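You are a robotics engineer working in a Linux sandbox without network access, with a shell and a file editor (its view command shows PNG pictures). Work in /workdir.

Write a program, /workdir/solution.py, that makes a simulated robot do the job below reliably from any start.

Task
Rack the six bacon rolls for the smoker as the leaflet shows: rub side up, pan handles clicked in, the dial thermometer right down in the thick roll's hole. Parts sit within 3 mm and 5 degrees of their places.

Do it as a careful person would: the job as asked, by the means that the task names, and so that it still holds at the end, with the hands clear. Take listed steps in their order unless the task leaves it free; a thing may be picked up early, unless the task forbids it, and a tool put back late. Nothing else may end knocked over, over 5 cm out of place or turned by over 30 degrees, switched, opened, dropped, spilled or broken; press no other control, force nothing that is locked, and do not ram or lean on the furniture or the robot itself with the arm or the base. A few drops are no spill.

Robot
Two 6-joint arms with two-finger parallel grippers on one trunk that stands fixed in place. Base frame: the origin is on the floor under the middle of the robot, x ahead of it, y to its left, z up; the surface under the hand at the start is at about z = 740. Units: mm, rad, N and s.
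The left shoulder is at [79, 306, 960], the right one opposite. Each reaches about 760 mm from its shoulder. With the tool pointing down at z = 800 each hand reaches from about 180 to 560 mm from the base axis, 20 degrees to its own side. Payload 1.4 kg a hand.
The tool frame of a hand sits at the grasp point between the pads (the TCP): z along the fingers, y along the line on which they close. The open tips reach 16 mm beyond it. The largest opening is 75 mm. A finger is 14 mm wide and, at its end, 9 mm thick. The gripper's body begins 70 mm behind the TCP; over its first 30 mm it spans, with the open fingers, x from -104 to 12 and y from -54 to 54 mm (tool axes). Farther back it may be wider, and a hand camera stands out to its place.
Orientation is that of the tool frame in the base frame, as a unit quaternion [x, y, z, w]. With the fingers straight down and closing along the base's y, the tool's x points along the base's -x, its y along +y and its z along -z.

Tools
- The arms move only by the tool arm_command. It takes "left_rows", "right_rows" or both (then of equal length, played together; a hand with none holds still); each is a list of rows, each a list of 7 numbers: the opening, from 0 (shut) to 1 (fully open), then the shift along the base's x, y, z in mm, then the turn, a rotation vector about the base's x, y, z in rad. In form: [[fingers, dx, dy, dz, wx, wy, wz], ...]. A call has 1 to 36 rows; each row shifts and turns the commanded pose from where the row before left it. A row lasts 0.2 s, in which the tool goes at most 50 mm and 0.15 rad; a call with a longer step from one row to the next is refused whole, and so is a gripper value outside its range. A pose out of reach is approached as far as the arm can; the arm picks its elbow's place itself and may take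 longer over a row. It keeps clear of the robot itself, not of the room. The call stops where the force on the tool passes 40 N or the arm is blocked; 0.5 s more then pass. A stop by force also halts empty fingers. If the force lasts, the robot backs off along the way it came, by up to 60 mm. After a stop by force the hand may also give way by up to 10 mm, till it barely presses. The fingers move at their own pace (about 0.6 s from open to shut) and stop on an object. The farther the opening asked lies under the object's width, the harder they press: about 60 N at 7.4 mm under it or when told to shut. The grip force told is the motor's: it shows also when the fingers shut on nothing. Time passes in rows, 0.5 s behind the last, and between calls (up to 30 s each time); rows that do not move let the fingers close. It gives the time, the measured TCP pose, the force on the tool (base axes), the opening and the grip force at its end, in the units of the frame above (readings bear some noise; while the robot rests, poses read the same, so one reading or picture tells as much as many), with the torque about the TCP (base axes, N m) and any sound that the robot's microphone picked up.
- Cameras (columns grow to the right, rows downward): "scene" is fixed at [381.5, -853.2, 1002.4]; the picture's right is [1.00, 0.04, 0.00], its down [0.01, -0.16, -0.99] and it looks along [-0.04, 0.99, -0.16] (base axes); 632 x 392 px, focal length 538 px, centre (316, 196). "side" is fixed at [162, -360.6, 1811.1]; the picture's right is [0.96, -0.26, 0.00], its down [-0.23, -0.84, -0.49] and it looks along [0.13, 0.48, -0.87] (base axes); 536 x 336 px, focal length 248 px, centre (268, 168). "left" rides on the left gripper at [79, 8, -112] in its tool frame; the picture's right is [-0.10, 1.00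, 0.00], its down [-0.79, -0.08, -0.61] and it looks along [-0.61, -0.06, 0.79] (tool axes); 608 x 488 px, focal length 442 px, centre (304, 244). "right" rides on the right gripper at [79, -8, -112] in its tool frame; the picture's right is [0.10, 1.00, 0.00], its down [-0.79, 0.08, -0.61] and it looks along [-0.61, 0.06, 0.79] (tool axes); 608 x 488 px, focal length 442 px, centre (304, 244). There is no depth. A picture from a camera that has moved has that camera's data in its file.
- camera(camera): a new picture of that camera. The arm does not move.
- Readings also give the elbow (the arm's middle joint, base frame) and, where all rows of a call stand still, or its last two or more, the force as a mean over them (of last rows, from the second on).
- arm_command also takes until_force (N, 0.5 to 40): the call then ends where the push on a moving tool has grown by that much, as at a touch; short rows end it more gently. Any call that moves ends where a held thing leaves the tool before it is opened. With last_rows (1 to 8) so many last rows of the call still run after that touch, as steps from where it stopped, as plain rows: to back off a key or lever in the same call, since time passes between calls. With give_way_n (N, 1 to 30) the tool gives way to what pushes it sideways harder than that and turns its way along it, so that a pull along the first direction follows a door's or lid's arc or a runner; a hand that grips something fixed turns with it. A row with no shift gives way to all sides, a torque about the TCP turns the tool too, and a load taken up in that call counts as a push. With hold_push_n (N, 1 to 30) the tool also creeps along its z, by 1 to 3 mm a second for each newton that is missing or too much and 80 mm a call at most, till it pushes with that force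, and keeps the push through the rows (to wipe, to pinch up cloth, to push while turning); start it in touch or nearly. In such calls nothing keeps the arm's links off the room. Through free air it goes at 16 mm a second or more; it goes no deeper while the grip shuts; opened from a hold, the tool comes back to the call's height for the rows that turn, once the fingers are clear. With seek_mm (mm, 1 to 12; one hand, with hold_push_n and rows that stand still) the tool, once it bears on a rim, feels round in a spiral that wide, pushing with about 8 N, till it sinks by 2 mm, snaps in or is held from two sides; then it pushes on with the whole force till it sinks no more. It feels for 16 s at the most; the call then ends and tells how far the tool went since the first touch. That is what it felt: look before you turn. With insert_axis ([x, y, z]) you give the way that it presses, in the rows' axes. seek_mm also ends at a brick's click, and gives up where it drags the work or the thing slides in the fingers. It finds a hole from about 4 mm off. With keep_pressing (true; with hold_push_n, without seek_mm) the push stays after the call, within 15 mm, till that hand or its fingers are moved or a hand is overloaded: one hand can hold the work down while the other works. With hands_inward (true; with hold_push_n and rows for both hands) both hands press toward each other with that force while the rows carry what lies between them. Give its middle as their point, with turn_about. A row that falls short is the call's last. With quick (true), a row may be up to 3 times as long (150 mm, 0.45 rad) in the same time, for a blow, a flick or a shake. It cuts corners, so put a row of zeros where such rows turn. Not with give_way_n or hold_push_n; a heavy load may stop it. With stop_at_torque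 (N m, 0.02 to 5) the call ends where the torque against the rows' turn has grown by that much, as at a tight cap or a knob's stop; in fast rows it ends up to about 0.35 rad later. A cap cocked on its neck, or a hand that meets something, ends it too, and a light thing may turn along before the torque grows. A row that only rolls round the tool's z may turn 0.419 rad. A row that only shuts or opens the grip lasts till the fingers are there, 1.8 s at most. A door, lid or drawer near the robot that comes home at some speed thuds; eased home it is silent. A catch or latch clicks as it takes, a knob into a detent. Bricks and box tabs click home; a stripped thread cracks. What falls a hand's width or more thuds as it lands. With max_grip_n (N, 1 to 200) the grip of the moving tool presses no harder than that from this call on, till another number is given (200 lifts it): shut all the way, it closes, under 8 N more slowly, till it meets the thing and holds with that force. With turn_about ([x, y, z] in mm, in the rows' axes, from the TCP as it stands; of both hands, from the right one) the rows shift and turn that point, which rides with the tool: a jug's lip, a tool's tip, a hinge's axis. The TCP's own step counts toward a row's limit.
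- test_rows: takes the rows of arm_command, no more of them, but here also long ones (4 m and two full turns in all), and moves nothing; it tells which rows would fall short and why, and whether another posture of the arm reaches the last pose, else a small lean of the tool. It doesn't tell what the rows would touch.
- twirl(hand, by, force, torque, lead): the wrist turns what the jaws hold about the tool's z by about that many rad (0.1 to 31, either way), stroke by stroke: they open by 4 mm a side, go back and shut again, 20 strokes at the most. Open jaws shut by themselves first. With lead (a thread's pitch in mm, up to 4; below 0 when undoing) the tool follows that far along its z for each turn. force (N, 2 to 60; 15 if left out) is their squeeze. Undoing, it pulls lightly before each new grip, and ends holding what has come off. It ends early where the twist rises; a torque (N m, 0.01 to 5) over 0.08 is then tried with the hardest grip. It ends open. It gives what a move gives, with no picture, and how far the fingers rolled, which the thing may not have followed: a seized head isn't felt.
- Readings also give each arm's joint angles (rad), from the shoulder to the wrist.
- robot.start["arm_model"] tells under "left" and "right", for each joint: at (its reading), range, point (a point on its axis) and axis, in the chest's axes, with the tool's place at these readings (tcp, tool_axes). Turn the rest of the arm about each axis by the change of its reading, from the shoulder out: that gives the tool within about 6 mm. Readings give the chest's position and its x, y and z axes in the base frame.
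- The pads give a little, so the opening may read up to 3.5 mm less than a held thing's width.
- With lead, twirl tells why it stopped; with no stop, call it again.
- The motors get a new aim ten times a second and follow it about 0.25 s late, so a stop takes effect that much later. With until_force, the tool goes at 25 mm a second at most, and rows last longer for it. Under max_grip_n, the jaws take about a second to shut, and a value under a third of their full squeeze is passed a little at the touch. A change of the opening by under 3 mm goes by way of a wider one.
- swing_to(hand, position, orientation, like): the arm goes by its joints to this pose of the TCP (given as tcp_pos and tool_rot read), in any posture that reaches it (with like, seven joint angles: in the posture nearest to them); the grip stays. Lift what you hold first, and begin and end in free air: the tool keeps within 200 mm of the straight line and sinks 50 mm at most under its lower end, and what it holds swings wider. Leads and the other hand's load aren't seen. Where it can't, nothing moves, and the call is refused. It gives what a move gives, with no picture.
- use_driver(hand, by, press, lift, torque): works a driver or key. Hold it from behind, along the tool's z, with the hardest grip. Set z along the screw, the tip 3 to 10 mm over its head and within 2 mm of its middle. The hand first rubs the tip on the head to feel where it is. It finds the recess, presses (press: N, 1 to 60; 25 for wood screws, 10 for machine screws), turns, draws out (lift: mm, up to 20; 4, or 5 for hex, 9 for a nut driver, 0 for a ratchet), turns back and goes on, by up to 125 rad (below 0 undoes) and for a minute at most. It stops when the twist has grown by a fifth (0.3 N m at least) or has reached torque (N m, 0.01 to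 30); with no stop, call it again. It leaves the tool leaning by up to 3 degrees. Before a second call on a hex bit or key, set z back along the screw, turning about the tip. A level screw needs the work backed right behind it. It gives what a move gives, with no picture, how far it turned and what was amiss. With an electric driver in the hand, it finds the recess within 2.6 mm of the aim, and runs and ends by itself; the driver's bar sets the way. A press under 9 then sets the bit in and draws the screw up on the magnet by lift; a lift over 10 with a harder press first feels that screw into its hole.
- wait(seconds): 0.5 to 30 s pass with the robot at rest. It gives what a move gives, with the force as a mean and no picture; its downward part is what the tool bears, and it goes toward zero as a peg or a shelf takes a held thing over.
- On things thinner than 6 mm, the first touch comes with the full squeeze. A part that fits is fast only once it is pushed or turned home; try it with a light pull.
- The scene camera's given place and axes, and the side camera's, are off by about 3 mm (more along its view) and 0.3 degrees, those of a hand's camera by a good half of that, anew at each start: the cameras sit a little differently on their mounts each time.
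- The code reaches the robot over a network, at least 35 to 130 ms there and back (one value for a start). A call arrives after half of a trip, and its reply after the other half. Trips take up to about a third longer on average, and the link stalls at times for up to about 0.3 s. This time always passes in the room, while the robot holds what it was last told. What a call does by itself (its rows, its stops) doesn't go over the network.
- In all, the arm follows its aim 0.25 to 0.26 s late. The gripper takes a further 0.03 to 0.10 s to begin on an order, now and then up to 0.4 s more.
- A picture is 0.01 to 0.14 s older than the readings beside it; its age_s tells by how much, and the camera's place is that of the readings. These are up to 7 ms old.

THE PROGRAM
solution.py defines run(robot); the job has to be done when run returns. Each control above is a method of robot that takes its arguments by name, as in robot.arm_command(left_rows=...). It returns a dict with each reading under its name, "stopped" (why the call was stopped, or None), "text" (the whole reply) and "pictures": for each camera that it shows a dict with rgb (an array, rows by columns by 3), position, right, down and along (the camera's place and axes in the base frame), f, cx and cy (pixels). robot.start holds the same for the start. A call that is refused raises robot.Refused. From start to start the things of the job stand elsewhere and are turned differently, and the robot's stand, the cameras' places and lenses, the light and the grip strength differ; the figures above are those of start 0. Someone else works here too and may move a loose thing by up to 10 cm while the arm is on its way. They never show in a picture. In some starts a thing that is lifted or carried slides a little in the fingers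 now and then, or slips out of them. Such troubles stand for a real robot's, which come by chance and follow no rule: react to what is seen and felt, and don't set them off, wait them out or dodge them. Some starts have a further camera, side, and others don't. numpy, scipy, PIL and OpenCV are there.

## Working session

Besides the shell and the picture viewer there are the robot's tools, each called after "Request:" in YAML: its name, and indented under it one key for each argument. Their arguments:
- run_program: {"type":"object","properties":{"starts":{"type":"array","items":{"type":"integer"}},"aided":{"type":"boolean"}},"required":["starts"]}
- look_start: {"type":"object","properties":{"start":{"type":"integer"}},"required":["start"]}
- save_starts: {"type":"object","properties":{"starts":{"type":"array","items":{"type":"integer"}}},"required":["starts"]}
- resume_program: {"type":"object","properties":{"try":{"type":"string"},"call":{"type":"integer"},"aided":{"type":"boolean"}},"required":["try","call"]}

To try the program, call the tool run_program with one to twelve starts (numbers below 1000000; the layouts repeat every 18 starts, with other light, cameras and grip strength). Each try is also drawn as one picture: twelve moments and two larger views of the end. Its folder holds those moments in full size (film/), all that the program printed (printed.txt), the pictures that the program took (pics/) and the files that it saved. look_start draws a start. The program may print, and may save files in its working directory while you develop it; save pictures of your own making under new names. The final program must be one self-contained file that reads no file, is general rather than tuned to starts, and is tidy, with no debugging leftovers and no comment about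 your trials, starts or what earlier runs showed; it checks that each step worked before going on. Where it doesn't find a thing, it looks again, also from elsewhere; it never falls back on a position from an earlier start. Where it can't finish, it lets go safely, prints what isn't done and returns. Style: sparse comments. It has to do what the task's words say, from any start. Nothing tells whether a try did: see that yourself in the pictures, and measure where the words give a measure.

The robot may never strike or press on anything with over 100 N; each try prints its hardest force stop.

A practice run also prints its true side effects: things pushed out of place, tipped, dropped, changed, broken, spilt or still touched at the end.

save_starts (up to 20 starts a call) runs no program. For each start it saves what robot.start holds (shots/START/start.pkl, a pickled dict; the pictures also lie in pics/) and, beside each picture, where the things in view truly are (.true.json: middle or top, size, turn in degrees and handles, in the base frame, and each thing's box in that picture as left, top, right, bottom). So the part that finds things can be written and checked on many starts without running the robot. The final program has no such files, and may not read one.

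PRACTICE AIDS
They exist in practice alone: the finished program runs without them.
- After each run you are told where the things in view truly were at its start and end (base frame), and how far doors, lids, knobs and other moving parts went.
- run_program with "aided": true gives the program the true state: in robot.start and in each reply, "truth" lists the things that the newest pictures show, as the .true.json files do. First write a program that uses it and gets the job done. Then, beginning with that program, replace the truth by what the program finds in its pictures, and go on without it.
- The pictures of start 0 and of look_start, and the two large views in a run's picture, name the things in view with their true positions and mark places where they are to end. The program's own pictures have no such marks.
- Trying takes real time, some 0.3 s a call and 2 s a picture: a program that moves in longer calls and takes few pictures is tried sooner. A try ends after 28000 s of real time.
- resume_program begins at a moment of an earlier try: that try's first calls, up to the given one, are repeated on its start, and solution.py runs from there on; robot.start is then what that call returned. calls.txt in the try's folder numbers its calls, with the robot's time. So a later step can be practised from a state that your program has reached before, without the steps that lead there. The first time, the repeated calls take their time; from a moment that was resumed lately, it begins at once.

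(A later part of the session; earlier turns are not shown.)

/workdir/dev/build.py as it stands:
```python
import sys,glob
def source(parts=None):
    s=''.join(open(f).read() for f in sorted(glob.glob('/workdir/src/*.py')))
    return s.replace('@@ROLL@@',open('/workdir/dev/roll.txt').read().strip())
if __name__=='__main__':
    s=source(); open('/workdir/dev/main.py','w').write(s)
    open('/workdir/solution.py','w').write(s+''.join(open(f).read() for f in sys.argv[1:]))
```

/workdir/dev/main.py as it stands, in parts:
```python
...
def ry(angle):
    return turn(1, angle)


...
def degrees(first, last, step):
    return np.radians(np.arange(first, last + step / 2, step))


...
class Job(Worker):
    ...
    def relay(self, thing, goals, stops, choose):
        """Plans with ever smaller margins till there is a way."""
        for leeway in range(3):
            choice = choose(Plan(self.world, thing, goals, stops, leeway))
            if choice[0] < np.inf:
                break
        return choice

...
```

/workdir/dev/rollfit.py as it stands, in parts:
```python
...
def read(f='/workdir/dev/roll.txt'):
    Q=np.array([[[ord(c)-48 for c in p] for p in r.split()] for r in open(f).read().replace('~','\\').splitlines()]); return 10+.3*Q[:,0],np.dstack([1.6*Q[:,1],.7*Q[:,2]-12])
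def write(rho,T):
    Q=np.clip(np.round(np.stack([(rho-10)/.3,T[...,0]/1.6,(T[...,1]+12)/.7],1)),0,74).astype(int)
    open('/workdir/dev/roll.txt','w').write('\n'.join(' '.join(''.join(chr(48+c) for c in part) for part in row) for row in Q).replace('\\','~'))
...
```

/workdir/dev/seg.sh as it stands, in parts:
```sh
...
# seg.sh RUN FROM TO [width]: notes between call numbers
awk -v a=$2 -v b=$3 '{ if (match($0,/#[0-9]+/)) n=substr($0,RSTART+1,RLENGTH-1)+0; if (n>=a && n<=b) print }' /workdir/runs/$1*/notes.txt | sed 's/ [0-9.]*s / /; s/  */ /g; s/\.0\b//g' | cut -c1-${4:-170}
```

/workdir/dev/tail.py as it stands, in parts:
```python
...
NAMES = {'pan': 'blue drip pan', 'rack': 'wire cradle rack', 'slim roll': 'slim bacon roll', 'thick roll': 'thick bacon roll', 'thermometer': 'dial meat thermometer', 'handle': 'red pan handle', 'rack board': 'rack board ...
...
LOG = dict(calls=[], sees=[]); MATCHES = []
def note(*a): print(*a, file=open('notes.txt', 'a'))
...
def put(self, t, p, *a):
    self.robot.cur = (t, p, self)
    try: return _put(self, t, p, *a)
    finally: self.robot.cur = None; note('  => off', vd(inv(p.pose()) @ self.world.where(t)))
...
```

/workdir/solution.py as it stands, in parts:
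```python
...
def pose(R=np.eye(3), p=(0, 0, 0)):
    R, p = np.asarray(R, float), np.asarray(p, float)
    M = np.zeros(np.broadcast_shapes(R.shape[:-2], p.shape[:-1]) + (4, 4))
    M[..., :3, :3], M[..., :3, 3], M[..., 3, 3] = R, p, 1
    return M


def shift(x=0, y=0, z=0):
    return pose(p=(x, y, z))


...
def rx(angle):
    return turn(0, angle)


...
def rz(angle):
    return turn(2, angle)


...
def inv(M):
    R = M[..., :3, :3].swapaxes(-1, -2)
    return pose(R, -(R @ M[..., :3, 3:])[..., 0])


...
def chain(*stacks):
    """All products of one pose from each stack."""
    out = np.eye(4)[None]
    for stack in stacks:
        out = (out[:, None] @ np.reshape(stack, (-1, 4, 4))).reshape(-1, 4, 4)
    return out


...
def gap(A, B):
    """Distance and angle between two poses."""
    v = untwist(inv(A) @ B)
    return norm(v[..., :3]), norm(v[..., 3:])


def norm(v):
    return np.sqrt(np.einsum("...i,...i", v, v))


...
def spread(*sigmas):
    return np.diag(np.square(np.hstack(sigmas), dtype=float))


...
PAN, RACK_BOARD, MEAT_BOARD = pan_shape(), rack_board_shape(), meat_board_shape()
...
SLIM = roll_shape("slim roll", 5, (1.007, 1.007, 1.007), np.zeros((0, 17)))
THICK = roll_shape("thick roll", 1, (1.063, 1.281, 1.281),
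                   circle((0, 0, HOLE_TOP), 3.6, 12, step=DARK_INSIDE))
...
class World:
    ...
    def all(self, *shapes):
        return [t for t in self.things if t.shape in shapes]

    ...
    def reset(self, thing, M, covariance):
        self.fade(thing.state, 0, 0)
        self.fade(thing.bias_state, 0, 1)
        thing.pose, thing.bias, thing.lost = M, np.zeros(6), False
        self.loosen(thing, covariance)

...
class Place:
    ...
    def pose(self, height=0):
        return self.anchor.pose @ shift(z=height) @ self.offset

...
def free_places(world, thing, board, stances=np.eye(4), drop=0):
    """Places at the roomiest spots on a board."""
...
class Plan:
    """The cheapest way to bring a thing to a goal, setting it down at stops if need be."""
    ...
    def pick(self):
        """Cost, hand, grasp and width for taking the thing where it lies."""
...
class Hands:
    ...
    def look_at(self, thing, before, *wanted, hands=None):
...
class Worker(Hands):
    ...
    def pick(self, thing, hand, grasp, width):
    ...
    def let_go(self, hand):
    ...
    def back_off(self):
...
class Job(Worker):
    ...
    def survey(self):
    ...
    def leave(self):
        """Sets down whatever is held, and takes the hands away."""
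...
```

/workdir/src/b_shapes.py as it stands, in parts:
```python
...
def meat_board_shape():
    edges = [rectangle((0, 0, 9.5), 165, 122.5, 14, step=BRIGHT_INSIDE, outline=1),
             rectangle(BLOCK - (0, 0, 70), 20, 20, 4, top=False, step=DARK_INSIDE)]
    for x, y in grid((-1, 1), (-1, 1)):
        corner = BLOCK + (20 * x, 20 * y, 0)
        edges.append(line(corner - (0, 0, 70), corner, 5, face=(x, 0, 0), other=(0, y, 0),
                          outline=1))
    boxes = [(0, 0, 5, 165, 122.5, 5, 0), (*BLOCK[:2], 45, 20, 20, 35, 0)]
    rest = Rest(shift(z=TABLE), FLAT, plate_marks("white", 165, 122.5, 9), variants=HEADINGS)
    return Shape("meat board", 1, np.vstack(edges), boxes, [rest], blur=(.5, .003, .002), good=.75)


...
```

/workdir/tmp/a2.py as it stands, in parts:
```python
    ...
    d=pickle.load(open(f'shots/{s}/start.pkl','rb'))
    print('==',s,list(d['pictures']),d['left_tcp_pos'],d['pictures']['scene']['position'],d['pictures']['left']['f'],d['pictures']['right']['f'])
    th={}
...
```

```bash
cd /workdir && sed -i 's/return Shape("meat board", 1, np.vstack(edges), boxes, \[rest\], blur=(.5, .003, .002), good=.75)/return Shape("meat board", 1, np.vstack(edges), boxes, [rest], blur=(.5, .003, .002), good=.75,\n                 glimpse=.12)/' src/b_shapes.py && cat dev/rolldata.py dev/rollfit.py dev/rolleval.py; head -3 dev/roll.txt; wc dev/roll.txt; ls -la dev tmp/*.pkl tmp/*.npz 2>/dev/null | head -60
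```

```text
"""samples of (picture, true roll pose in the camera)"""
import sys; sys.path.insert(0,'/workdir/dev')
from replay import *
def tpose(t,name): return shift(*t['centre'])@rz(np.radians(t['yaw']+90))@shift(z=-MID.get(name,0))
def collect(runs):
    out=[]
    for r in runs:
        L=load(r); pan=None; last={}
        for s in L['sees']:
            if not s['truth']: continue
            for t in s['truth']:
                if t['name']==NAMES['pan']: pan=tpose(t,'pan')
            w=restore(s['post']); h=s['hand']
            if pan is None or not w.all(PAN) or not w.sure_of(h): continue
            G=pan@inv(w.all(PAN)[0].pose)
            if G[0,0]<0: G=pan@rz(np.pi)@inv(w.all(PAN)[0].pose)
            C=G@w.camera(h)
            # camera from the pan and racks alone, at their true poses
            H=np.linalg.inv(spread([2.5]*3,[.01]*3)); g=np.zeros(6); p=None
            rolls=[(t,n) for t in s['truth'] for n in os.environ.get('N','slim roll,thick roll').split(',') if t['name']==NAMES[n] and t['tilt']<=1 and any(m[0]==n and m[2] and m[2][1]>.3 and m[2][2]>.3 and norm((C@m[2][0]@shift(z=MID.get(n,0)))[:3,3]-t['centre'])<15 for m in s['matches'])]
            rolls=[(t,n) for t,n in rolls if min([gap(inv(C)@tpose(t,n),M)[0] for M in last.get((n,tuple(t['centre'])),[])]+[99])>15]
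            if not rolls: continue
            p=pic(s)
            for n,sig in (('pan',(.1,.001)),('rack',(.4,.004)),('meat board',(.4,.005))):
                for t in s['truth']:
                    if t['name']!=NAMES[n] or t['tilt']>0 or t['centre'][2]>(765 if n=='rack' else 790): continue
                    M=inv(C)@tpose(t,n)
                    if n=='rack' and t['centre'][2]<760: M=M@shift(z=757.5-t['centre'][2])
                    A=adjoint(inv(M)); own=[u for u in w.all(SH[n]) if norm((G@w.where(u))[:3,3]-t['centre'])<50]
                    m=match(p,SH[n],M,A@spread([2.5]*3,[.01]*3)@A.T,w.blockers(h,*own),.08)
                    if m and m.quality>.8:
                        R=m.covariance+spread(sig[0],sig[0],.2,.001,.001,sig[1]); W=np.linalg.inv(R); H+=A.T@W@A; g-=A.T@W@untwist(inv(M)@m.pose)
            Sc=np.linalg.inv(H); C=C@twist(Sc@g)
            for t,n in rolls:
                M=inv(C)@tpose(t,n); A=adjoint(inv(M)); last.setdefault((n,tuple(t['centre'])),[]).append(M)
                own=[u for u in w.all(SH[n]) if norm((G@w.where(u)@shift(z=MID.get(n,0)))[:3,3]-t['centre'])<20]
                out.append(dict(run=r,n=s['n'],name=n,M=M,S=A@Sc@A.T+spread([.3]*3,.008,.008,.005),blockers=w.blockers(h,*own),file=s['file'],data=s['data'],hand=h,width=s['width'],held=any(u.holder for u in own),z=t['centre'][2]))
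    return out
if __name__=='__main__':
    D=collect(sys.argv[2:]); pickle.dump(D,open(sys.argv[1],'wb')); print(len(D))
"""refits radii and texture of the roll from views with true poses"""
import sys; sys.path.insert(0,'/workdir/dev')
from replay import *
from rolleval import alldata
from rollbuild import capsule,gs,normals,zbuf,samp
from multiprocessing import Pool
import copy
cv2.setNumThreads(1)
N,Mm=40,32
C,D_=capsule(N,Mm); SC={'slim roll':np.ones(3),'thick roll':np.array((1.058,1.275,1.275))}
def read(f='/workdir/dev/roll.txt'):
    Q=np.array([[[ord(c)-48 for c in p] for p in r.split()] for r in open(f).read().replace('~','\\').splitlines()]); return 10+.3*Q[:,0],np.dstack([1.6*Q[:,1],.7*Q[:,2]-12])
def write(rho,T):
    Q=np.clip(np.round(np.stack([(rho-10)/.3,T[...,0]/1.6,(T[...,1]+12)/.7],1)),0,74).astype(int)
    open('/workdir/dev/roll.txt','w').write('\n'.join(' '.join(''.join(chr(48+c) for c in part) for part in row) for row in Q).replace('\\','~'))
def shape(name,rho,T):
    s=copy.copy(SH[name]); P=(C+D_*rho[...,None])*SC[name]; s.skin=np.dstack([P,normals(P),T]).reshape(-1,8); return s
def one(a):
    d,rho,T=a; sh=shape(d['name'],rho,T); p=pic(d); M=d['M']
    m=match(p,sh,M,d['S']+spread([.4]*3,[.01]*3),d['blockers'],.3)
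    if m is None or m.quality<.66: return None
    W=np.linalg.inv(m.covariance); v=np.linalg.solve(W+np.linalg.inv(d['S']),W@untwist(inv(M)@m.pose)); raw=untwist(inv(M)@m.pose); M=M@twist(v-d.get('mean',0))
    px=p.f/norm(M[:3,3]); eye=inv(M)[:3,3]
    # texture and how it moves with the radius
    P=sh.skin[:,:3]; X=apply(M,P); Z=zbuf(P.reshape(N,Mm,3),M,dict(f=p.f,cx=p.centre[0]+.5,cy=p.centre[1]+.5)); uv=p.project(X)
    slant=(unit(eye-P)*sh.skin[:,3:6]).sum(1); ok=p.shows(X,2*px)&~hidden(X,*d['blockers'])&(samp(Z,uv)[:,0]>X[:,2]-4)
    im=p.chroma(1.3*px); f=samp(im,uv); dirs=D_.reshape(-1,3)*SC[d['name']]
    g=(samp(im,p.project(apply(M,P+.7*dirs)))-samp(im,p.project(apply(M,P-.7*dirs))))/1.4
    w=ok*ramp(slant,.25,.7)*min(px/2.5,1)
    # outline
    e=outline(p,sh.skin,M); X=apply(M,e[:,:3]); e=e[p.shows(X,4*px)&~hidden(X,*d['blockers'])]; out=[]
    if len(e)>3:
        idx=norm(e[:,None,:3]-P).argmin(1); n=unit(np.cross(unit(e[:,:3]-eye),e[:,3:6])); n*=np.sign((n*sh.skin[idx,3:6]).sum(1))[:,None]
        t=np.arange(-5,5.01,.2); L=p.project(apply(M,(e[:,None,:3]+t[:,None]*n[:,None]).reshape(-1,3))).reshape(len(e),-1,2); c=sample(p.colour,L)
        meat=np.maximum(ramp(c[...,1],15,45),ramp(c[...,2],3,9)); s=-gaussian_filter1d(meat,2,axis=1,order=1)*np.exp(-.5*(t/3)**2); k=s.argmax(1)
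        good=(meat[:,-5:].mean(1)<.1)&(meat[:,:12].mean(1)>.5)&(k>3)&(k<len(t)-4)
        out=[(i,t[kk],(nn*dirs[i]).sum(),min(px/2.5,1)) for i,kk,nn in zip(idx[good],k[good],n[good])]
    return v,w,f,g,out,raw
if __name__=='__main__':
    D=[d for d in alldata() if np.sqrt(np.trace(d['S'][:3,:3]))<2.2]; rng=np.random.default_rng(0); az=np.array([np.degrees(np.arctan2(*inv(d['M'])[1::-1,3])) for d in D]); dist=np.array([norm(d['M'][:3,3]) for d in D])
    D=[d for d,a,r in zip(D,az,dist) if r<230 or (abs(a)<140 and r<400) or (r<330 and rng.random()<.2)]; print(len(D))
    rho,T=read(sys.argv[1]); rho0=rho.copy(); T0=T.copy()
    for it in range(int(sys.argv[2])):
        with Pool(2) as pool: R=[r for r in pool.map(one,[(d,rho,T) for d in D]) if r]
        V=np.array([r[0] for r in R]); mean=np.median(V,0)
        for d in D: d['mean']=mean
        w,f,g=(np.array([r[k] for r in R]) for k in (1,2,3)); w=w[...,None]**2
        for _ in range(2):
            off=(w*(f-T.reshape(-1,2))).sum(1,keepdims=True)/(w.sum(1,keepdims=True)+1e-6); off-=np.median(off,0); r=f-off-T.reshape(-1,2)
            ww=w/(1+(r/(14,4))**2); T=T+((ww*r).sum(0)/(ww.sum(0)+.5)).reshape(N,Mm,2)
        r=f-off-T.reshape(-1,2); gc=g-(ww*g).sum(0)/(ww.sum(0)+1e-6); ww=ww/np.square((9,2.5)); Hp=(ww*gc*gc).sum((0,2))*.3; gp=-(ww*gc*r).sum((0,2))*.3
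        O=np.array([o for r in R for o in r[4]]); i=O[:,0].astype(int); wo=O[:,3]/(1+(O[:,1]/1.5)**2)/.6**2*.3
        Ho=np.bincount(i,wo*O[:,2]**2,N*Mm); go=np.bincount(i,wo*O[:,2]*O[:,1],N*Mm)
        import scipy.sparse as sp,scipy.sparse.linalg as spl
        I=np.arange(N*Mm).reshape(N,Mm); a=np.r_[I[:-1].ravel(),I.ravel()]; b=np.r_[I[1:].ravel(),np.roll(I,1,1).ravel()]; G=sp.coo_matrix((np.r_[np.ones(len(a)),-np.ones(len(a))],(np.r_[np.arange(len(a)),np.arange(len(a))],np.r_[a,b]))).tocsr(); Lp=G.T@G*1.5+sp.eye(N*Mm)*.03
        dr=spl.spsolve((sp.diags(Hp+Ho)+Lp).tocsc(),gp+go-Lp@(rho-rho0).ravel()); rho=rho+dr.reshape(N,Mm)
        print(it,len(R),'mean',mean[:3],np.degrees(mean[3:]),'outline',len(O),np.median(O[:,1]).round(2),np.median(abs(O[:,1])).round(2),'dr',dr.std().round(2),(rho-rho0).mean().round(2),'tex',np.sqrt((w*r*r).sum((0,1))/w.sum()),flush=True)
    pickle.dump((rho,T,w.sum(0).reshape(N,Mm)),open('/workdir/tmp/roll2.pkl','wb')); write(rho,T)
import sys; sys.path.insert(0,'/workdir/dev')
from replay import *
from multiprocessing import Pool
cv2.setNumThreads(1)
def one(d):
    m=match(pic(d),SH[d['name']],d['M'],spread([2]*3,[.03]*3),d['blockers'],.3)
    if m is None: return np.full(15,np.nan)
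    v=untwist(inv(d['M'])@m.pose); eye=inv(d['M'])[:3,3]; u=unit(eye); dep=v[:3]@u
    return np.r_[v[:3]-dep*u,np.degrees(v[3:]),100*dep/norm(eye),m.quality,eye,np.sqrt(u@d['S'][:3,:3]@u),d['held'],d['name']=='thick roll',m.share]
def alldata(): return sum((pickle.load(open(f,'rb')) for f in sorted(glob.glob('/workdir/tmp/rd_*.pkl'))),[])
if __name__=='__main__':
    D=alldata()
    with Pool(2) as p: E=np.array(p.map(one,D))
    np.save('/workdir/tmp/re.npy',E); E=E[E[:,11]<1.3]; dist=norm(E[:,8:11]); az=np.degrees(np.arctan2(E[:,9],E[:,8]))
    print('lateral xyz, rot xyz, depth %, quality: median / mad')
    for k,sel in dict(all=dist>0,held=E[:,12]>0,near=(dist<200)&(E[:,12]==0),far=dist>=200,open=abs(az)>135,side=abs(abs(az)-90)<45,closed=abs(az)<45,thick=E[:,13]>0).items():
        e=E[sel,:8]; print(f'{k:7s}{sel.sum():4d}',np.median(e,0).round(2),(1.48*np.median(abs(e-np.median(e,0)),0)).round(2))
GGGGFCBB@BOVUVQKNQRNJKKJJKLIIIHG EFFFGHFFFEA??PLC@@??AAAACCABCCCE MMMMLMKKKKJHHCEKHGHIJIIJKPIKLKLM
JIGGGDEEAFXZZYWWX[~[WUTTRRQQSRNL EEEFEEGJCCDCBA?>>ABBA????@BEEBBD MMLKKJHEHGGIIJIGGJLLJHHHHIKNNLLM
MHGHJJNMIT]~^~~ekkiffa`_]~[Z~YVR @ABB@@AHAODEDCCHFDBBABEEGIGEDA@@ IHHIGFD>E6GFNMNQOMLMKLOOQSQPNLJI
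  39  120 3959 dev/roll.txt
-rw-r--r-- 1 agent agent   12027 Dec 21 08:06 tmp/C3.pkl
-rw-r--r-- 1 agent agent    6488 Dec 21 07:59 tmp/C4.pkl
-rw-r--r-- 1 agent agent  358568 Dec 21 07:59 tmp/C4cov.pkl
-rw-r--r-- 1 agent agent  348923 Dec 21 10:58 tmp/hd_a.pkl
-rw-r--r-- 1 agent agent  475270 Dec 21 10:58 tmp/hd_b.pkl
-rw-r--r-- 1 agent agent 2276316 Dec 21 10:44 tmp/rd_a.pkl
-rw-r--r-- 1 agent agent 1914911 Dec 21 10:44 tmp/rd_b.pkl
-rw-r--r-- 1 agent agent  236503 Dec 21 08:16 tmp/roll1.pkl
-rw-r--r-- 1 agent agent   41187 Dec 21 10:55 tmp/roll2.pkl

dev:
total 200
drwxr-xr-x  2 agent agent  4096 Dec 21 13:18 .
drwxr-xr-x 10 agent agent  4096 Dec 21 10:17 ..
-rw-r--r--  1 agent agent  2991 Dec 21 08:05 ba.py
-rw-r--r--  1 agent agent   371 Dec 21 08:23 build.py
-rw-r--r--  1 agent agent   394 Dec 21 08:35 ed.py
-rw-r--r--  1 agent agent  2768 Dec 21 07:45 explore_head.py
-rw-r--r--  1 agent agent  6166 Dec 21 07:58 geo.py
-rw-r--r--  1 agent agent  1784 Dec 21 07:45 kin0.py
-rw-r--r--  1 agent agent   273 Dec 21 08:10 layouts.py
-rw-r--r--  1 agent agent 95302 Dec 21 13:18 main.py
-rw-r--r--  1 agent agent  3193 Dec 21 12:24 replay.py
-rw-r--r--  1 agent agent  1724 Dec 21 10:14 resume.py
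-rw-r--r--  1 agent agent  3959 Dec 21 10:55 roll.txt
-rw-r--r--  1 agent agent  5170 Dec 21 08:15 rollbuild.py
-rw-r--r--  1 agent agent  2781 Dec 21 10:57 rolldata.py
-rw-r--r--  1 agent agent  1176 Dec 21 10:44 rolleval.py
-rw-r--r--  1 agent agent  4778 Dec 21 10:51 rollfit.py
-rw-r--r--  1 agent agent   948 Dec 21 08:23 rolltable.py
-rwxr-xr-x  1 agent agent   274 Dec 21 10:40 seg.sh
-rw-r--r--  1 agent agent  1901 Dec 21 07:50 sfm.py
-rw-r--r--  1 agent agent  5584 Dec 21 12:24 tail.py
-rw-r--r--  1 agent agent  1238 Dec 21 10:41 track.py
-rw-r--r--  1 agent agent  1598 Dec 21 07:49 util.py
```

```bash
cd /workdir && cat > tmp/tumble.py <<'E'

_see2 = Hands.see
ROLL = {}
def from_truth(self):
    w = self.world; tap = self.robot; t = ROLL.get('t')
    if t is None or t.holder or 'pan' not in tap.__dict__: return
    G = tap.pan @ inv(w.all(PAN)[0].pose)
    if G[0, 0] < 0: G = tap.pan @ rz(np.pi) @ inv(w.all(PAN)[0].pose)
    W = G @ t.pose; tr = [u for u in tap.truth or [] if u['name'] == NAMES[t.shape.name] and norm(u['centre'] - W[:3, 3]) < 60]
    if not tr: return
    u = min(tr, key=lambda u: norm(u['centre'] - W[:3, 3])); yaw0 = np.arctan2(W[1, 0], W[0, 0])
    ys = [yaw0] if abs(u['tilt'] - 90) < 6 else np.radians([u['yaw'] + 90, u['yaw'] - 90])
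    C = np.array([shift(*u['centre']) @ rz(y) @ rx(s * np.radians(u['tilt'])) for y in ys for s in (-1, 1)])
    M = C[gap(C, W)[1].argmin()]; w.reset(t, inv(G) @ M, spread([1.] * 3, [.02] * 3)); t.doubts = 0
    LOG['sees'][-1]['roll'] = (t.shape.name, M, u); return t
def see(self, hand, *wanted):
    seen = _see2(self, hand, *wanted); t = from_truth(self)
    if t: seen[t] = True
    for u in self.world.things: u.lost = False
    return seen
def tumble(robot):
    job = Job(robot); job.survey(); w = job.world; Hands.see = see
    even = int(robot.start['left_tcp_pos'][0] * 10) % 2
    for shape, x, way in ((SLIM, -60, 1), (THICK, -60, -1)):
        t = min(w.all(shape), key=lambda t: norm(t.pose[:2, 3] - (330, 230)))
        for stance in (85, 175, 265, 355):
            Ms = chain(rz(np.radians([0, 180, 20, 160, -20, 200])), rx(way * np.radians(stance + np.array([0, 8, -8]))))
            places = [Place(job.pan, shift(x, 0 if stance < 300 else 0, 4 + 1 - (shape.skin[:, :3] @ M[2, :3]).min()) @ M) for M in Ms]
            if stance > 300:
                if shape is THICK: break
                places = [p for b in w.all(MEAT_BOARD) for p in free_places(w, t, b, rx(np.radians([0, 15, -15])))]
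            try:
                cost, *how = job.relay(t, places, (), Plan.pick); note('STANCE', shape.name, stance, cost)
                if cost == np.inf: continue
                job.pick(t, *how); ROLL['t'] = t
                cost, place = job.relay(t, places, (), Plan.put); job.put(t, place, job.pan)
            except Mishap:
                job.back_off()
                if t.holder: job.let_go(t.holder)
                continue
            note('LIES', LOG['sees'][-1].get('roll', (0, 0, 0))[2])
            if stance > 300: ROLL.clear(); break
            before = []
            for k in range(14):
                with suppress(Mishap): job.look_at(t, before, hands=['left' if k < 8 else 'right'])
    job.leave()
_run = tumble
E
python dev/build.py dev/tail.py tmp/tumble.py && python -c "
import ast;ast.parse(open('solution.py').read())"
```

```text
(no output)
```

Request:
run_program:
  starts: [2,3,17]
  aided: true

```text
start 2: the program ran to its end; ended at 183 s after 75 calls; force stops 0; side effects: none; picture: runs/027_start2/film.png
truly, at the start (base frame, mm): blue drip pan middle [365.0, 42.0, 755.0], turned -90.0 degrees; wire cradle rack middle [278.0, -297.0, 763.0], turned -90.0 degrees; wire cradle rack middle [416.0, -296.0, 763.0], turned -90.0 degrees; slim bacon roll middle [265.0, 459.0, 768.0], turned -144.0 degrees; slim bacon roll middle [280.0, 342.0, 768.0], turned -93.0 degrees; slim bacon roll middle [283.0, 260.0, 768.0], turned -89.0 degrees; slim bacon roll middle [417.0, 261.0, 768.0], turned -92.0 degrees; slim bacon roll middle [419.0, 340.0, 768.0], turned -87.0 degrees; thick bacon roll middle [463.0, 483.0, 770.0], turned -174.0 degrees; dial meat thermometer middle [517.0, 253.0, 798.0], turned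 -90.0 degrees; red pan handle middle [512.0, -220.0, 795.0], turned 0.0 degrees; red pan handle middle [513.0, -370.0, 795.0], turned 0.0 degrees; rack board middle [376.0, -296.0, 758.0], turned -90.0 degrees; white meat board middle [382.0, 343.0, 780.0], turned -90.0 degrees
truly, at the end (base frame, mm): blue drip pan middle [365.0, 42.0, 755.0], turned -90.0 degrees; wire cradle rack middle [278.0, -297.0, 763.0], turned -90.0 degrees; wire cradle rack middle [416.0, -296.0, 763.0], turned -90.0 degrees; slim bacon roll middle [265.0, 459.0, 768.0], turned -144.0 degrees; slim bacon roll middle [280.0, 342.0, 768.0], turned -93.0 degrees; slim bacon roll middle [283.0, 260.0, 768.0], turned -89.0 degrees; slim bacon roll middle [366.0, 401.0, 768.0], turned -90.0 degrees; slim bacon roll middle [419.0, 340.0, 768.0], turned -87.0 degrees; thick bacon roll middle [478.0, 546.0, 763.0], turned -176.0 degrees; dial meat thermometer middle [517.0, 253.0, 798.0], turned -90.0 degrees; red pan handle middle [512.0, -220.0, 795.0], turned 0.0 degrees; red pan handle middle [513.0, -370.0, 795.0], turned 0.0 degrees; white meat board middle [382.0, 343.0, 780.0], turned -90.0 degrees; rack board middle [376.0, -296.0, 758.0], turned -90.0 degrees
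truly, parts that move: brown takeout box front wall turns from 90 (shut) to 0 (open) degrees: 0 at the start, 0 to 0 on the way, 0 at the end

start 3: the program ran to its end; ended at 554 s after 222 calls; force stops 0; side effects: none; picture: runs/027_start3/film.png
truly, at the start (base frame, mm): blue drip pan middle [315.0, 42.0, 755.0], turned -90.0 degrees; wire cradle rack middle [230.0, -267.0, 763.0], turned -89.0 degrees; wire cradle rack middle [368.0, -265.0, 763.0], turned -89.0 degrees; slim bacon roll middle [229.0, 455.0, 768.0], turned -12.0 degrees; slim bacon roll middle [208.0, 348.0, 768.0], turned -95.0 degrees; slim bacon roll middle [208.0, 266.0, 768.0], turned -91.0 degrees; slim bacon roll middle [342.0, 262.0, 768.0], turned -94.0 degrees; slim bacon roll middle [347.0, 341.0, 768.0], turned -89.0 degrees; thick bacon roll middle [353.0, 423.0, 773.0], turned -93.0 degrees; dial meat thermometer middle [442.0, 250.0, 798.0], turned -92.0 degrees; red pan handle middle [463.0, -189.0, 795.0], turned 1.0 degrees; red pan handle middle [465.0, -339.0, 795.0], turned 1.0 degrees; rack board middle [328.0, -266.0, 758.0], turned -89.0 degrees; white meat board middle [310.0, 345.0, 780.0], turned -92.0 degrees
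truly, at the end (base frame, mm): blue drip pan middle [315.0, 42.0, 755.0], turned -90.0 degrees; wire cradle rack middle [230.0, -267.0, 763.0], turned -89.0 degrees; wire cradle rack middle [368.0, -265.0, 763.0], turned -89.0 degrees; slim bacon roll middle [230.0, 462.0, 768.0], turned -12.0 degrees; slim bacon roll middle [210.0, 356.0, 768.0], turned -95.0 degrees; slim bacon roll middle [195.0, 259.0, 768.0], turned -102.0 degrees; slim bacon roll middle [260.0, 293.0, 768.0], turned -98.0 degrees; slim bacon roll middle [349.0, 348.0, 768.0], turned -89.0 degrees; thick bacon roll middle [251.0, 75.0, 767.0], turned -60.0 degrees; dial meat thermometer middle [445.0, 257.0, 798.0], turned -89.0 degrees; red pan handle middle [463.0, -189.0, 795.0], turned 1.0 degrees; red pan handle middle [465.0, -339.0, 795.0], turned 1.0 degrees; white meat board middle [312.0, 352.0, 780.0], turned -92.0 degrees; rack board middle [328.0, -266.0, 758.0], turned -89.0 degrees
truly, parts that move: smoker lid turns from 0 (shut) to 102 (open) degrees: -0 at the start, -0 to -0 on the way, -0 at the end; smoker chimney cap turns from 0 (shut) to 100 (open) degrees: 100 at the start, 100 to 100 on the way, 100 at the end

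start 17: the program ran to its end; ended at 265 s after 124 calls; force stops 0; side effects: none; picture: runs/027_start17/film.png
truly, at the start (base frame, mm): blue drip pan middle [415.0, -8.0, 755.0], turned -90.0 degrees; wire cradle rack middle [329.0, -322.0, 763.0], turned -87.0 degrees; wire cradle rack middle [467.0, -315.0, 763.0], turned -87.0 degrees; slim bacon roll middle [359.0, 409.0, 768.0], turned -6.0 degrees; slim bacon roll middle [315.0, 304.0, 768.0], turned -98.0 degrees; slim bacon roll middle [311.0, 222.0, 768.0], turned -94.0 degrees; slim bacon roll middle [445.0, 211.0, 768.0], turned -97.0 degrees; slim bacon roll middle [453.0, 290.0, 768.0], turned -92.0 degrees; thick bacon roll middle [507.0, 400.0, 773.0], turned -166.0 degrees; dial meat thermometer middle [544.0, 195.0, 798.0], turned -95.0 degrees; red pan handle middle [560.0, -236.0, 795.0], turned 3.0 degrees; red pan handle middle [566.0, -386.0, 795.0], turned 3.0 degrees; white meat board middle [417.0, 296.0, 780.0], turned -95.0 degrees; rack board middle [427.0, -317.0, 758.0], turned -87.0 degrees
truly, at the end (base frame, mm): blue drip pan middle [415.0, -8.0, 755.0], turned -90.0 degrees; wire cradle rack middle [329.0, -322.0, 763.0], turned -87.0 degrees; wire cradle rack middle [467.0, -315.0, 763.0], turned -87.0 degrees; slim bacon roll middle [359.0, 409.0, 768.0], turned -6.0 degrees; slim bacon roll middle [317.0, 309.0, 768.0], turned -99.0 degrees; slim bacon roll middle [308.0, 259.0, 786.0], turned 175.0 degrees; slim bacon roll middle [445.0, 211.0, 768.0], turned -97.0 degrees; slim bacon roll middle [453.0, 290.0, 768.0], turned -92.0 degrees; thick bacon roll middle [363.0, -38.0, 769.0], turned -70.0 degrees; dial meat thermometer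 middle [544.0, 195.0, 798.0], turned -95.0 degrees; red pan handle middle [560.0, -236.0, 795.0], turned 3.0 degrees; red pan handle middle [566.0, -386.0, 795.0], turned 3.0 degrees; white meat board middle [417.0, 296.0, 780.0], turned -95.0 degrees; rack board middle [427.0, -317.0, 758.0], turned -87.0 degrees
```

```bash
cd /workdir && python dev/build.py dev/tail.py; for s in 2 3 17; do echo == $s; grep -v "^ #\|^     m#" runs/027_start$s/notes.txt | sed 's/  */ /g; s/\.0\b//g' | cut -c1-190; done
```

```text
== 2
STANCE slim roll 85 inf
STANCE slim roll 175 inf
STANCE slim roll 265 51.82501160134458
PICK slim1 left w=41 at [408.4 263.2 766.7] z=[0.13, 0.59, -0.8] y=[0.02, 0.8, 0.6]
MISHAP the hand does not get there
BACK_OFF 
STANCE slim roll 355 0.6251017439660905
PICK slim1 left w=43 at [408.6 264.3 766.8] z=[0.25, -0.01, -0.97] y=[0.01, 1, -0.01]
PUT slim1 w=42.1 final=False at [358.7 401.5 768.5] z=[0.26, -0.01, -0.97] intool [0.7 1.1 9.7]
 => off [-1.2 -2.4 -0.4 -0. 0.1 -0.2]
LIES {'name': 'slim bacon roll', 'centre': [366, 401, 768], 'size': [43, 102, 36], 'yaw': -90, 'tilt': 0, 'foot_top_z': [750, 786]}
STANCE thick roll 85 28.862667452676128
PICK thick left w=52 at [455.5 484. 769.5] z=[0.58, -0.05, -0.82] y=[0.8, 0.21, 0.56]
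LOCATE thick
MISHAP the thick roll has moved
BACK_OFF 
STANCE thick roll 175 inf
STANCE thick roll 265 inf
BACK_OFF 
== 3
STANCE slim roll 85 inf
STANCE slim roll 175 inf
STANCE slim roll 265 50.69989135266593
PICK slim1 left w=41 at [337.9 249. 767.3] z=[0.05, 0.6, -0.8] y=[0.07, 0.79, 0.61]
MISHAP the hand does not get there
BACK_OFF 
STANCE slim roll 355 3.525533820273493
PICK slim1 left w=43 at [338.1 249. 767.6] z=[0.13, 0.12, -0.98] y=[0.09, 0.99, 0.13]
PUT slim1 w=42.2 final=False at [261.1 280.4 769.5] z=[0.12, -0.15, -0.98] intool [-0.7 0.6 10.5]
 #93 left hand out of reach, approached as far as the arm can: row 1 (row 1: the arm would meet the robot's body; short by 7 mm and 0.035 rad) F [1.5, 0.4, -1.8]
 #94 left hand out of reach, approached as far as the arm can: row 1 (row 1: the arm would meet the robot's body; short by 3 mm and 0.017 rad) F [0.9, 0.6, -1.3]
 #95 left hand out of reach, approached as far as the arm can: row 2 (row 2: the arm would meet the robot's body; short by 4 mm and 0.017 rad) F [1.1, 0.6, -2.1]
MISHAP the hand does not get there
 => off [ 0.1 -1. 8.5 -0.4 3.3 0.6]
BACK_OFF 
 #98 left hand out of reach, approached as far as the arm can: row 4 (row 4: the arm would meet the robot's body; short by 6 mm and 0 rad) F [0.1, 0.2, -0.6]
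STANCE thick roll 85 33.37944112005239
PICK thick left w=53 at [352.9 409.8 773.4] z=[0.02, 0.39, -0.92] y=[0.07, 0.92, 0.39]
LOCATE thick
PUT thick w=54.8 final=False at [247.4 31.6 774.4] z=[-0.31, -0.77, -0.56] intool [-1.1 1.1 10.4]
LOCATE pan
 => off [ 7.4 0.6 -30.1 76.9 5.4 -6.8]
LIES {'name': 'thick bacon roll', 'centre': [252, 12, 767], 'size': [54, 108, 46], 'yaw': -118, 'tilt': 0, 'foot_top_z': [744, 790]}
STANCE thick roll 175 inf
STANCE thick roll 265 51.05445185049483
PICK thick right w=53 at [245.7 0.2 767.3] z=[-0.19, -0.33, -0.92] y=[0.45, 0.81, -0.38]
PUT thick w=54.6 final=False at [249.3 30.1 774.8] z=[-0.3, 0.86, -0.41] intool [ 0.3 0.6 11. ]
LOCATE pan
 #187 right hand out of reach, approached as far as the arm can: row 1 (row 1: the arm can't take that pose from this posture; short by 0 mm and 0.052 rad) F [-1.1, -2.9, 5.2]
 => off [ 7.5 -5.8 -32.7 -86.8 7.6 8. ]
LIES {'name': 'thick bacon roll', 'centre': [251, 75, 767], 'size': [54, 108, 46], 'yaw': -60, 'tilt': 0, 'foot_top_z': [744, 790]}
 #217 right hand out of reach, approached as far as the arm can: row 22 (row 22: the arm would meet the robot's body; short by 10 mm and 0.087 rad) F [-0.2, -1.5, -0.8]
BACK_OFF 
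== 17
STANCE slim roll 85 46.808767311843475
PICK slim2 left w=42 at [324.1 294.4 767.7] z=[-0.05, -0.41, -0.91] y=[0.15, 0.9, -0.41]
 #34 stopped in row 8 (left hand): the held thing left the tool; the commanded pose is now the measured one F [0.4, 0.5, 0.2]
MISHAP the slim roll slipped out
BACK_OFF 
STANCE slim roll 175 inf
STANCE slim roll 265 34.403606901555094
PICK slim2 right w=39 at [323.1 294.1 796.9] z=[0.12, 0.77, -0.63] y=[-0.09, -0.62, -0.78]
LOCATE slim2
MISHAP the slim roll has moved
BACK_OFF 
STANCE slim roll 355 0.0862996287608023
PICK slim2 left w=43 at [320.2 210.7 762.7] z=[0.01, 0.02, -1] y=[0.07, 1, 0.02]
PUT slim2 w=42.3 final=False at [314.1 249.8 768.5] z=[0, -0, -1] intool [-0.7 -0. 9.2]
MISHAP the hand does not get there
 => off [ 0.9 -0.8 13.9 -0.4 0.3 0.2]
BACK_OFF 
STANCE thick roll 85 32.68244640556031
PICK thick left w=53 at [514.6 388.7 773. ] z=[0.35, 0.09, -0.93] y=[0.91, 0.2, 0.36]
PUT thick w=54.4 final=False at [357. -17.8 774.4] z=[0.27, -0.78, -0.56] intool [-0.8 1.2 11. ]
LOCATE pan
 => off [ -2.7 -1.8 -31.3 65. 0. 0. ]
LIES {'name': 'thick bacon roll', 'centre': [363, -38, 769], 'size': [54, 108, 46], 'yaw': -70, 'tilt': 12, 'foot_top_z': [741, 797]}
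STANCE thick roll 175 inf
STANCE thick roll 265 51.58038330750669
PICK thick left w=53 at [365.6 -51.3 769.2] z=[0.22, -0.63, -0.74] y=[0.25, -0.7, 0.67]
MISHAP the hand does not get there
BACK_OFF 
BACK_OFF 
```

```bash
cd /workdir && python - <<'E'
s=open('tmp/tumble.py').read()
s=s.replace("< 60]","< 110]")
a=s.index("    for shape, x, way in"); b=s.index("    job.leave()")
s=s[:a]+'''    for shape in (SLIM, THICK):
        t = min(w.all(shape), key=lambda t: norm(t.pose[:2, 3] - (330, 230))); y = 60 if shape is SLIM else -60
        Ms = chain(rz(degrees(0, 330, 30)), ry(np.radians([100, 105, 110, -100, -105, -110])))
        places = [Place(job.pan, shift(x, y, 4 + 1 - (shape.skin[:, :3] @ M[2, :3]).min()) @ M, cost=20 * (1 + M[2, 2]) + 9 * abs(M[0, 2])) for M in Ms for x in (-60, 60)]
        try:
            ROLL.clear()
            cost, *how = Plan(w, t, places, leeway=.3).pick(); note('STANCE', shape.name, cost)
            if cost == np.inf: continue
            job.pick(t, *how); ROLL['t'] = t
            cost, place = job.relay(t, places, (), Plan.put); job.put(t, place, job.pan)
        except Mishap:
            job.back_off()
            if t.holder: job.let_go(t.holder)
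            continue
        note('LIES', LOG['sees'][-1].get('roll', (0, 0, 0))[2])
        before = []
        for k in range(18):
            with suppress(Mishap): job.look_at(t, before, hands=['left' if k < 9 else 'right'])
'''+s[b:]
open('tmp/tumble.py','w').write(s)
E
python dev/build.py dev/tail.py tmp/tumble.py
```

```text
(no output)
```

Request:
run_program:
  starts: [1,4,13]
  aided: true

```text
start 1: the program ran to its end; ended at 241 s after 104 calls; force stops 0; side effects: none; picture: runs/028_start1/film.png
truly, at the start (base frame, mm): blue drip pan middle [415.0, 42.0, 755.0], turned -90.0 degrees; wire cradle rack middle [327.0, -275.0, 763.0], turned -90.0 degrees; wire cradle rack middle [465.0, -274.0, 763.0], turned -90.0 degrees; slim bacon roll middle [295.0, 459.0, 768.0], turned -79.0 degrees; slim bacon roll middle [328.0, 342.0, 768.0], turned -93.0 degrees; slim bacon roll middle [331.0, 260.0, 768.0], turned -89.0 degrees; slim bacon roll middle [465.0, 260.0, 768.0], turned -92.0 degrees; slim bacon roll middle [467.0, 339.0, 768.0], turned -87.0 degrees; thick bacon roll middle [488.0, 501.0, 767.0], turned -64.0 degrees; dial meat thermometer middle [565.0, 252.0, 798.0], turned -90.0 degrees; red pan handle middle [561.0, -198.0, 795.0], turned 0.0 degrees; red pan handle middle [562.0, -348.0, 795.0], turned 0.0 degrees; white meat board middle [430.0, 342.0, 780.0], turned -90.0 degrees; rack board middle [425.0, -274.0, 758.0], turned -90.0 degrees
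truly, at the end (base frame, mm): blue drip pan middle [415.0, 42.0, 755.0], turned -90.0 degrees; wire cradle rack middle [327.0, -275.0, 763.0], turned -90.0 degrees; wire cradle rack middle [465.0, -274.0, 763.0], turned -90.0 degrees; slim bacon roll middle [295.0, 460.0, 768.0], turned -78.0 degrees; slim bacon roll middle [328.0, 342.0, 768.0], turned -93.0 degrees; slim bacon roll middle [331.0, 260.0, 768.0], turned -89.0 degrees; slim bacon roll middle [465.0, 260.0, 768.0], turned -92.0 degrees; slim bacon roll middle [467.0, 339.0, 768.0], turned -87.0 degrees; thick bacon roll middle [355.0, -31.0, 798.0], turned 6.0 degrees; dial meat thermometer middle [565.0, 252.0, 798.0], turned -90.0 degrees; red pan handle middle [561.0, -198.0, 795.0], turned 0.0 degrees; red pan handle middle [562.0, -348.0, 795.0], turned 0.0 degrees; white meat board middle [430.0, 342.0, 780.0], turned -90.0 degrees; rack board middle [425.0, -274.0, 758.0], turned -90.0 degrees
truly, parts that move: brown takeout box front wall turns from 90 (shut) to 0 (open) degrees: 0 at the start, 0 to 0 on the way, 0 at the end

start 4: the program ran to its end; ended at 134 s after 42 calls; force stops 0; side effects: none; picture: runs/028_start4/film.png
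truly, at the start (base frame, mm): blue drip pan middle [365.0, 42.0, 755.0], turned -90.0 degrees; wire cradle rack middle [279.0, -311.0, 763.0], turned -89.0 degrees; wire cradle rack middle [417.0, -308.0, 763.0], turned -89.0 degrees; slim bacon roll middle [285.0, 416.0, 768.0], turned -70.0 degrees; slim bacon roll middle [276.0, 342.0, 768.0], turned -92.0 degrees; slim bacon roll middle [281.0, 260.0, 768.0], turned -88.0 degrees; slim bacon roll middle [415.0, 262.0, 768.0], turned -91.0 degrees; slim bacon roll middle [415.0, 341.0, 768.0], turned -86.0 degrees; thick bacon roll middle [417.0, 424.0, 773.0], turned -90.0 degrees; dial meat thermometer middle [515.0, 256.0, 798.0], turned -89.0 degrees; red pan handle middle [511.0, -230.0, 795.0], turned 1.0 degrees; red pan handle middle [515.0, -380.0, 795.0], turned 1.0 degrees; rack board middle [377.0, -309.0, 758.0], turned -89.0 degrees; white meat board middle [378.0, 344.0, 780.0], turned -89.0 degrees
truly, at the end (base frame, mm): blue drip pan middle [365.0, 42.0, 755.0], turned -90.0 degrees; wire cradle rack middle [279.0, -311.0, 763.0], turned -89.0 degrees; wire cradle rack middle [417.0, -308.0, 763.0], turned -89.0 degrees; slim bacon roll middle [285.0, 416.0, 768.0], turned -70.0 degrees; slim bacon roll middle [276.0, 342.0, 768.0], turned -92.0 degrees; slim bacon roll middle [281.0, 260.0, 768.0], turned -88.0 degrees; slim bacon roll middle [415.0, 262.0, 768.0], turned -91.0 degrees; slim bacon roll middle [415.0, 341.0, 768.0], turned -86.0 degrees; thick bacon roll middle [417.0, 424.0, 773.0], turned -90.0 degrees; dial meat thermometer middle [515.0, 256.0, 798.0], turned -89.0 degrees; red pan handle middle [511.0, -230.0, 795.0], turned 1.0 degrees; red pan handle middle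 [515.0, -380.0, 795.0], turned 1.0 degrees; white meat board middle [378.0, 344.0, 780.0], turned -89.0 degrees; rack board middle [377.0, -309.0, 758.0], turned -89.0 degrees

start 13: the program ran to its end; ended at 165 s after 46 calls; force stops 0; side effects: none; picture: runs/028_start13/film.png
truly, at the start (base frame, mm): blue drip pan middle [415.0, -58.0, 755.0], turned -90.0 degrees; wire cradle rack middle [323.0, -377.0, 763.0], turned -89.0 degrees; wire cradle rack middle [461.0, -375.0, 763.0], turned -89.0 degrees; slim bacon roll middle [345.0, 360.0, 768.0], turned -34.0 degrees; slim bacon roll middle [322.0, 266.0, 768.0], turned -94.0 degrees; slim bacon roll middle [324.0, 184.0, 768.0], turned -90.0 degrees; slim bacon roll middle [458.0, 183.0, 768.0], turned -93.0 degrees; slim bacon roll middle [461.0, 262.0, 768.0], turned -88.0 degrees; thick bacon roll middle [488.0, 369.0, 773.0], turned -101.0 degrees; dial meat thermometer middle [558.0, 174.0, 798.0], turned -91.0 degrees; red pan handle middle [556.0, -299.0, 795.0], turned 1.0 degrees; red pan handle middle [558.0, -449.0, 795.0], turned 1.0 degrees; white meat board middle [424.0, 265.0, 780.0], turned -91.0 degrees; rack board middle [421.0, -376.0, 758.0], turned -89.0 degrees
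truly, at the end (base frame, mm): blue drip pan middle [415.0, -58.0, 755.0], turned -90.0 degrees; wire cradle rack middle [323.0, -377.0, 763.0], turned -89.0 degrees; wire cradle rack middle [461.0, -375.0, 763.0], turned -89.0 degrees; slim bacon roll middle [345.0, 360.0, 768.0], turned -34.0 degrees; slim bacon roll middle [322.0, 266.0, 768.0], turned -94.0 degrees; slim bacon roll middle [324.0, 184.0, 768.0], turned -90.0 degrees; slim bacon roll middle [458.0, 183.0, 768.0], turned -93.0 degrees; slim bacon roll middle [461.0, 262.0, 768.0], turned -88.0 degrees; thick bacon roll middle [488.0, 369.0, 773.0], turned -101.0 degrees; dial meat thermometer middle [558.0, 174.0, 798.0], turned -91.0 degrees; red pan handle middle [556.0, -299.0, 795.0], turned 1.0 degrees; red pan handle middle [558.0, -449.0, 795.0], turned 1.0 degrees; rack board middle [421.0, -376.0, 758.0], turned -89.0 degrees; white meat board middle [424.0, 265.0, 780.0], turned -91.0 degrees; smoker lid middle [11.0, 749.0, 872.0], turned to -0.0 degrees (shut 0.0, open 102.0)
truly, parts that move: smoker lid turns from 0 (shut) to 102 (open) degrees: -0 at the start, -0 to -0 on the way, -0 at the end; brown takeout box left inner wall turns from 90 (shut) to 0 (open) degrees: 0 at the start, 0 to 0 on the way, 0 at the end
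```

```bash
cd /workdir && python dev/build.py dev/tail.py; for s in 1 4 13; do echo == $s; grep -v "^ #\|^     m#" runs/028_start$s/notes.txt | sed 's/  */ /g; s/\.0\b//g' | cut -c1-190; done
```

```text
== 1
STANCE slim roll inf
STANCE thick roll 24.781930330006062
PICK thick left w=53 at [460.3 510.9 763.7] z=[0.69, 0.37, -0.62] y=[-0.47, 0.88, 0]
LOCATE thick
PUT thick w=54.9 final=False at [336.1 -13.7 797.8] z=[-0.2, -0.76, -0.62] intool [ 1.1 0.2 11. ]
 => off [ 3.1 0. -12.6 -75.1 57.4 58.6]
LIES {'name': 'thick bacon roll', 'centre': [355, -31, 798], 'size': [54, 108, 46], 'yaw': 6, 'tilt': 90, 'foot_top_z': [744, 852]}
BACK_OFF 
== 4
STANCE slim roll 23.318763488590825
PICK slim0 left w=43 at [426.8 270.3 766.3] z=[0.78, 0.01, -0.62] y=[0.02, 1, 0.03]
MISHAP the slim roll is gone
BACK_OFF 
STANCE thick roll inf
BACK_OFF 
 #40 left hand out of reach, approached as far as the arm can: row 7 (row 7: the arm would meet the robot's body; short by 8 mm and 0 rad) F [0.9, 0, -0.8]
== 13
STANCE slim roll inf
STANCE thick roll 33.950814296640466
PICK thick left w=54 at [498.3 354.5 772.4] z=[0.66, -0.24, -0.71] y=[0.21, 0.97, -0.14]
MISHAP the thick roll is gone
BACK_OFF 
BACK_OFF 
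```

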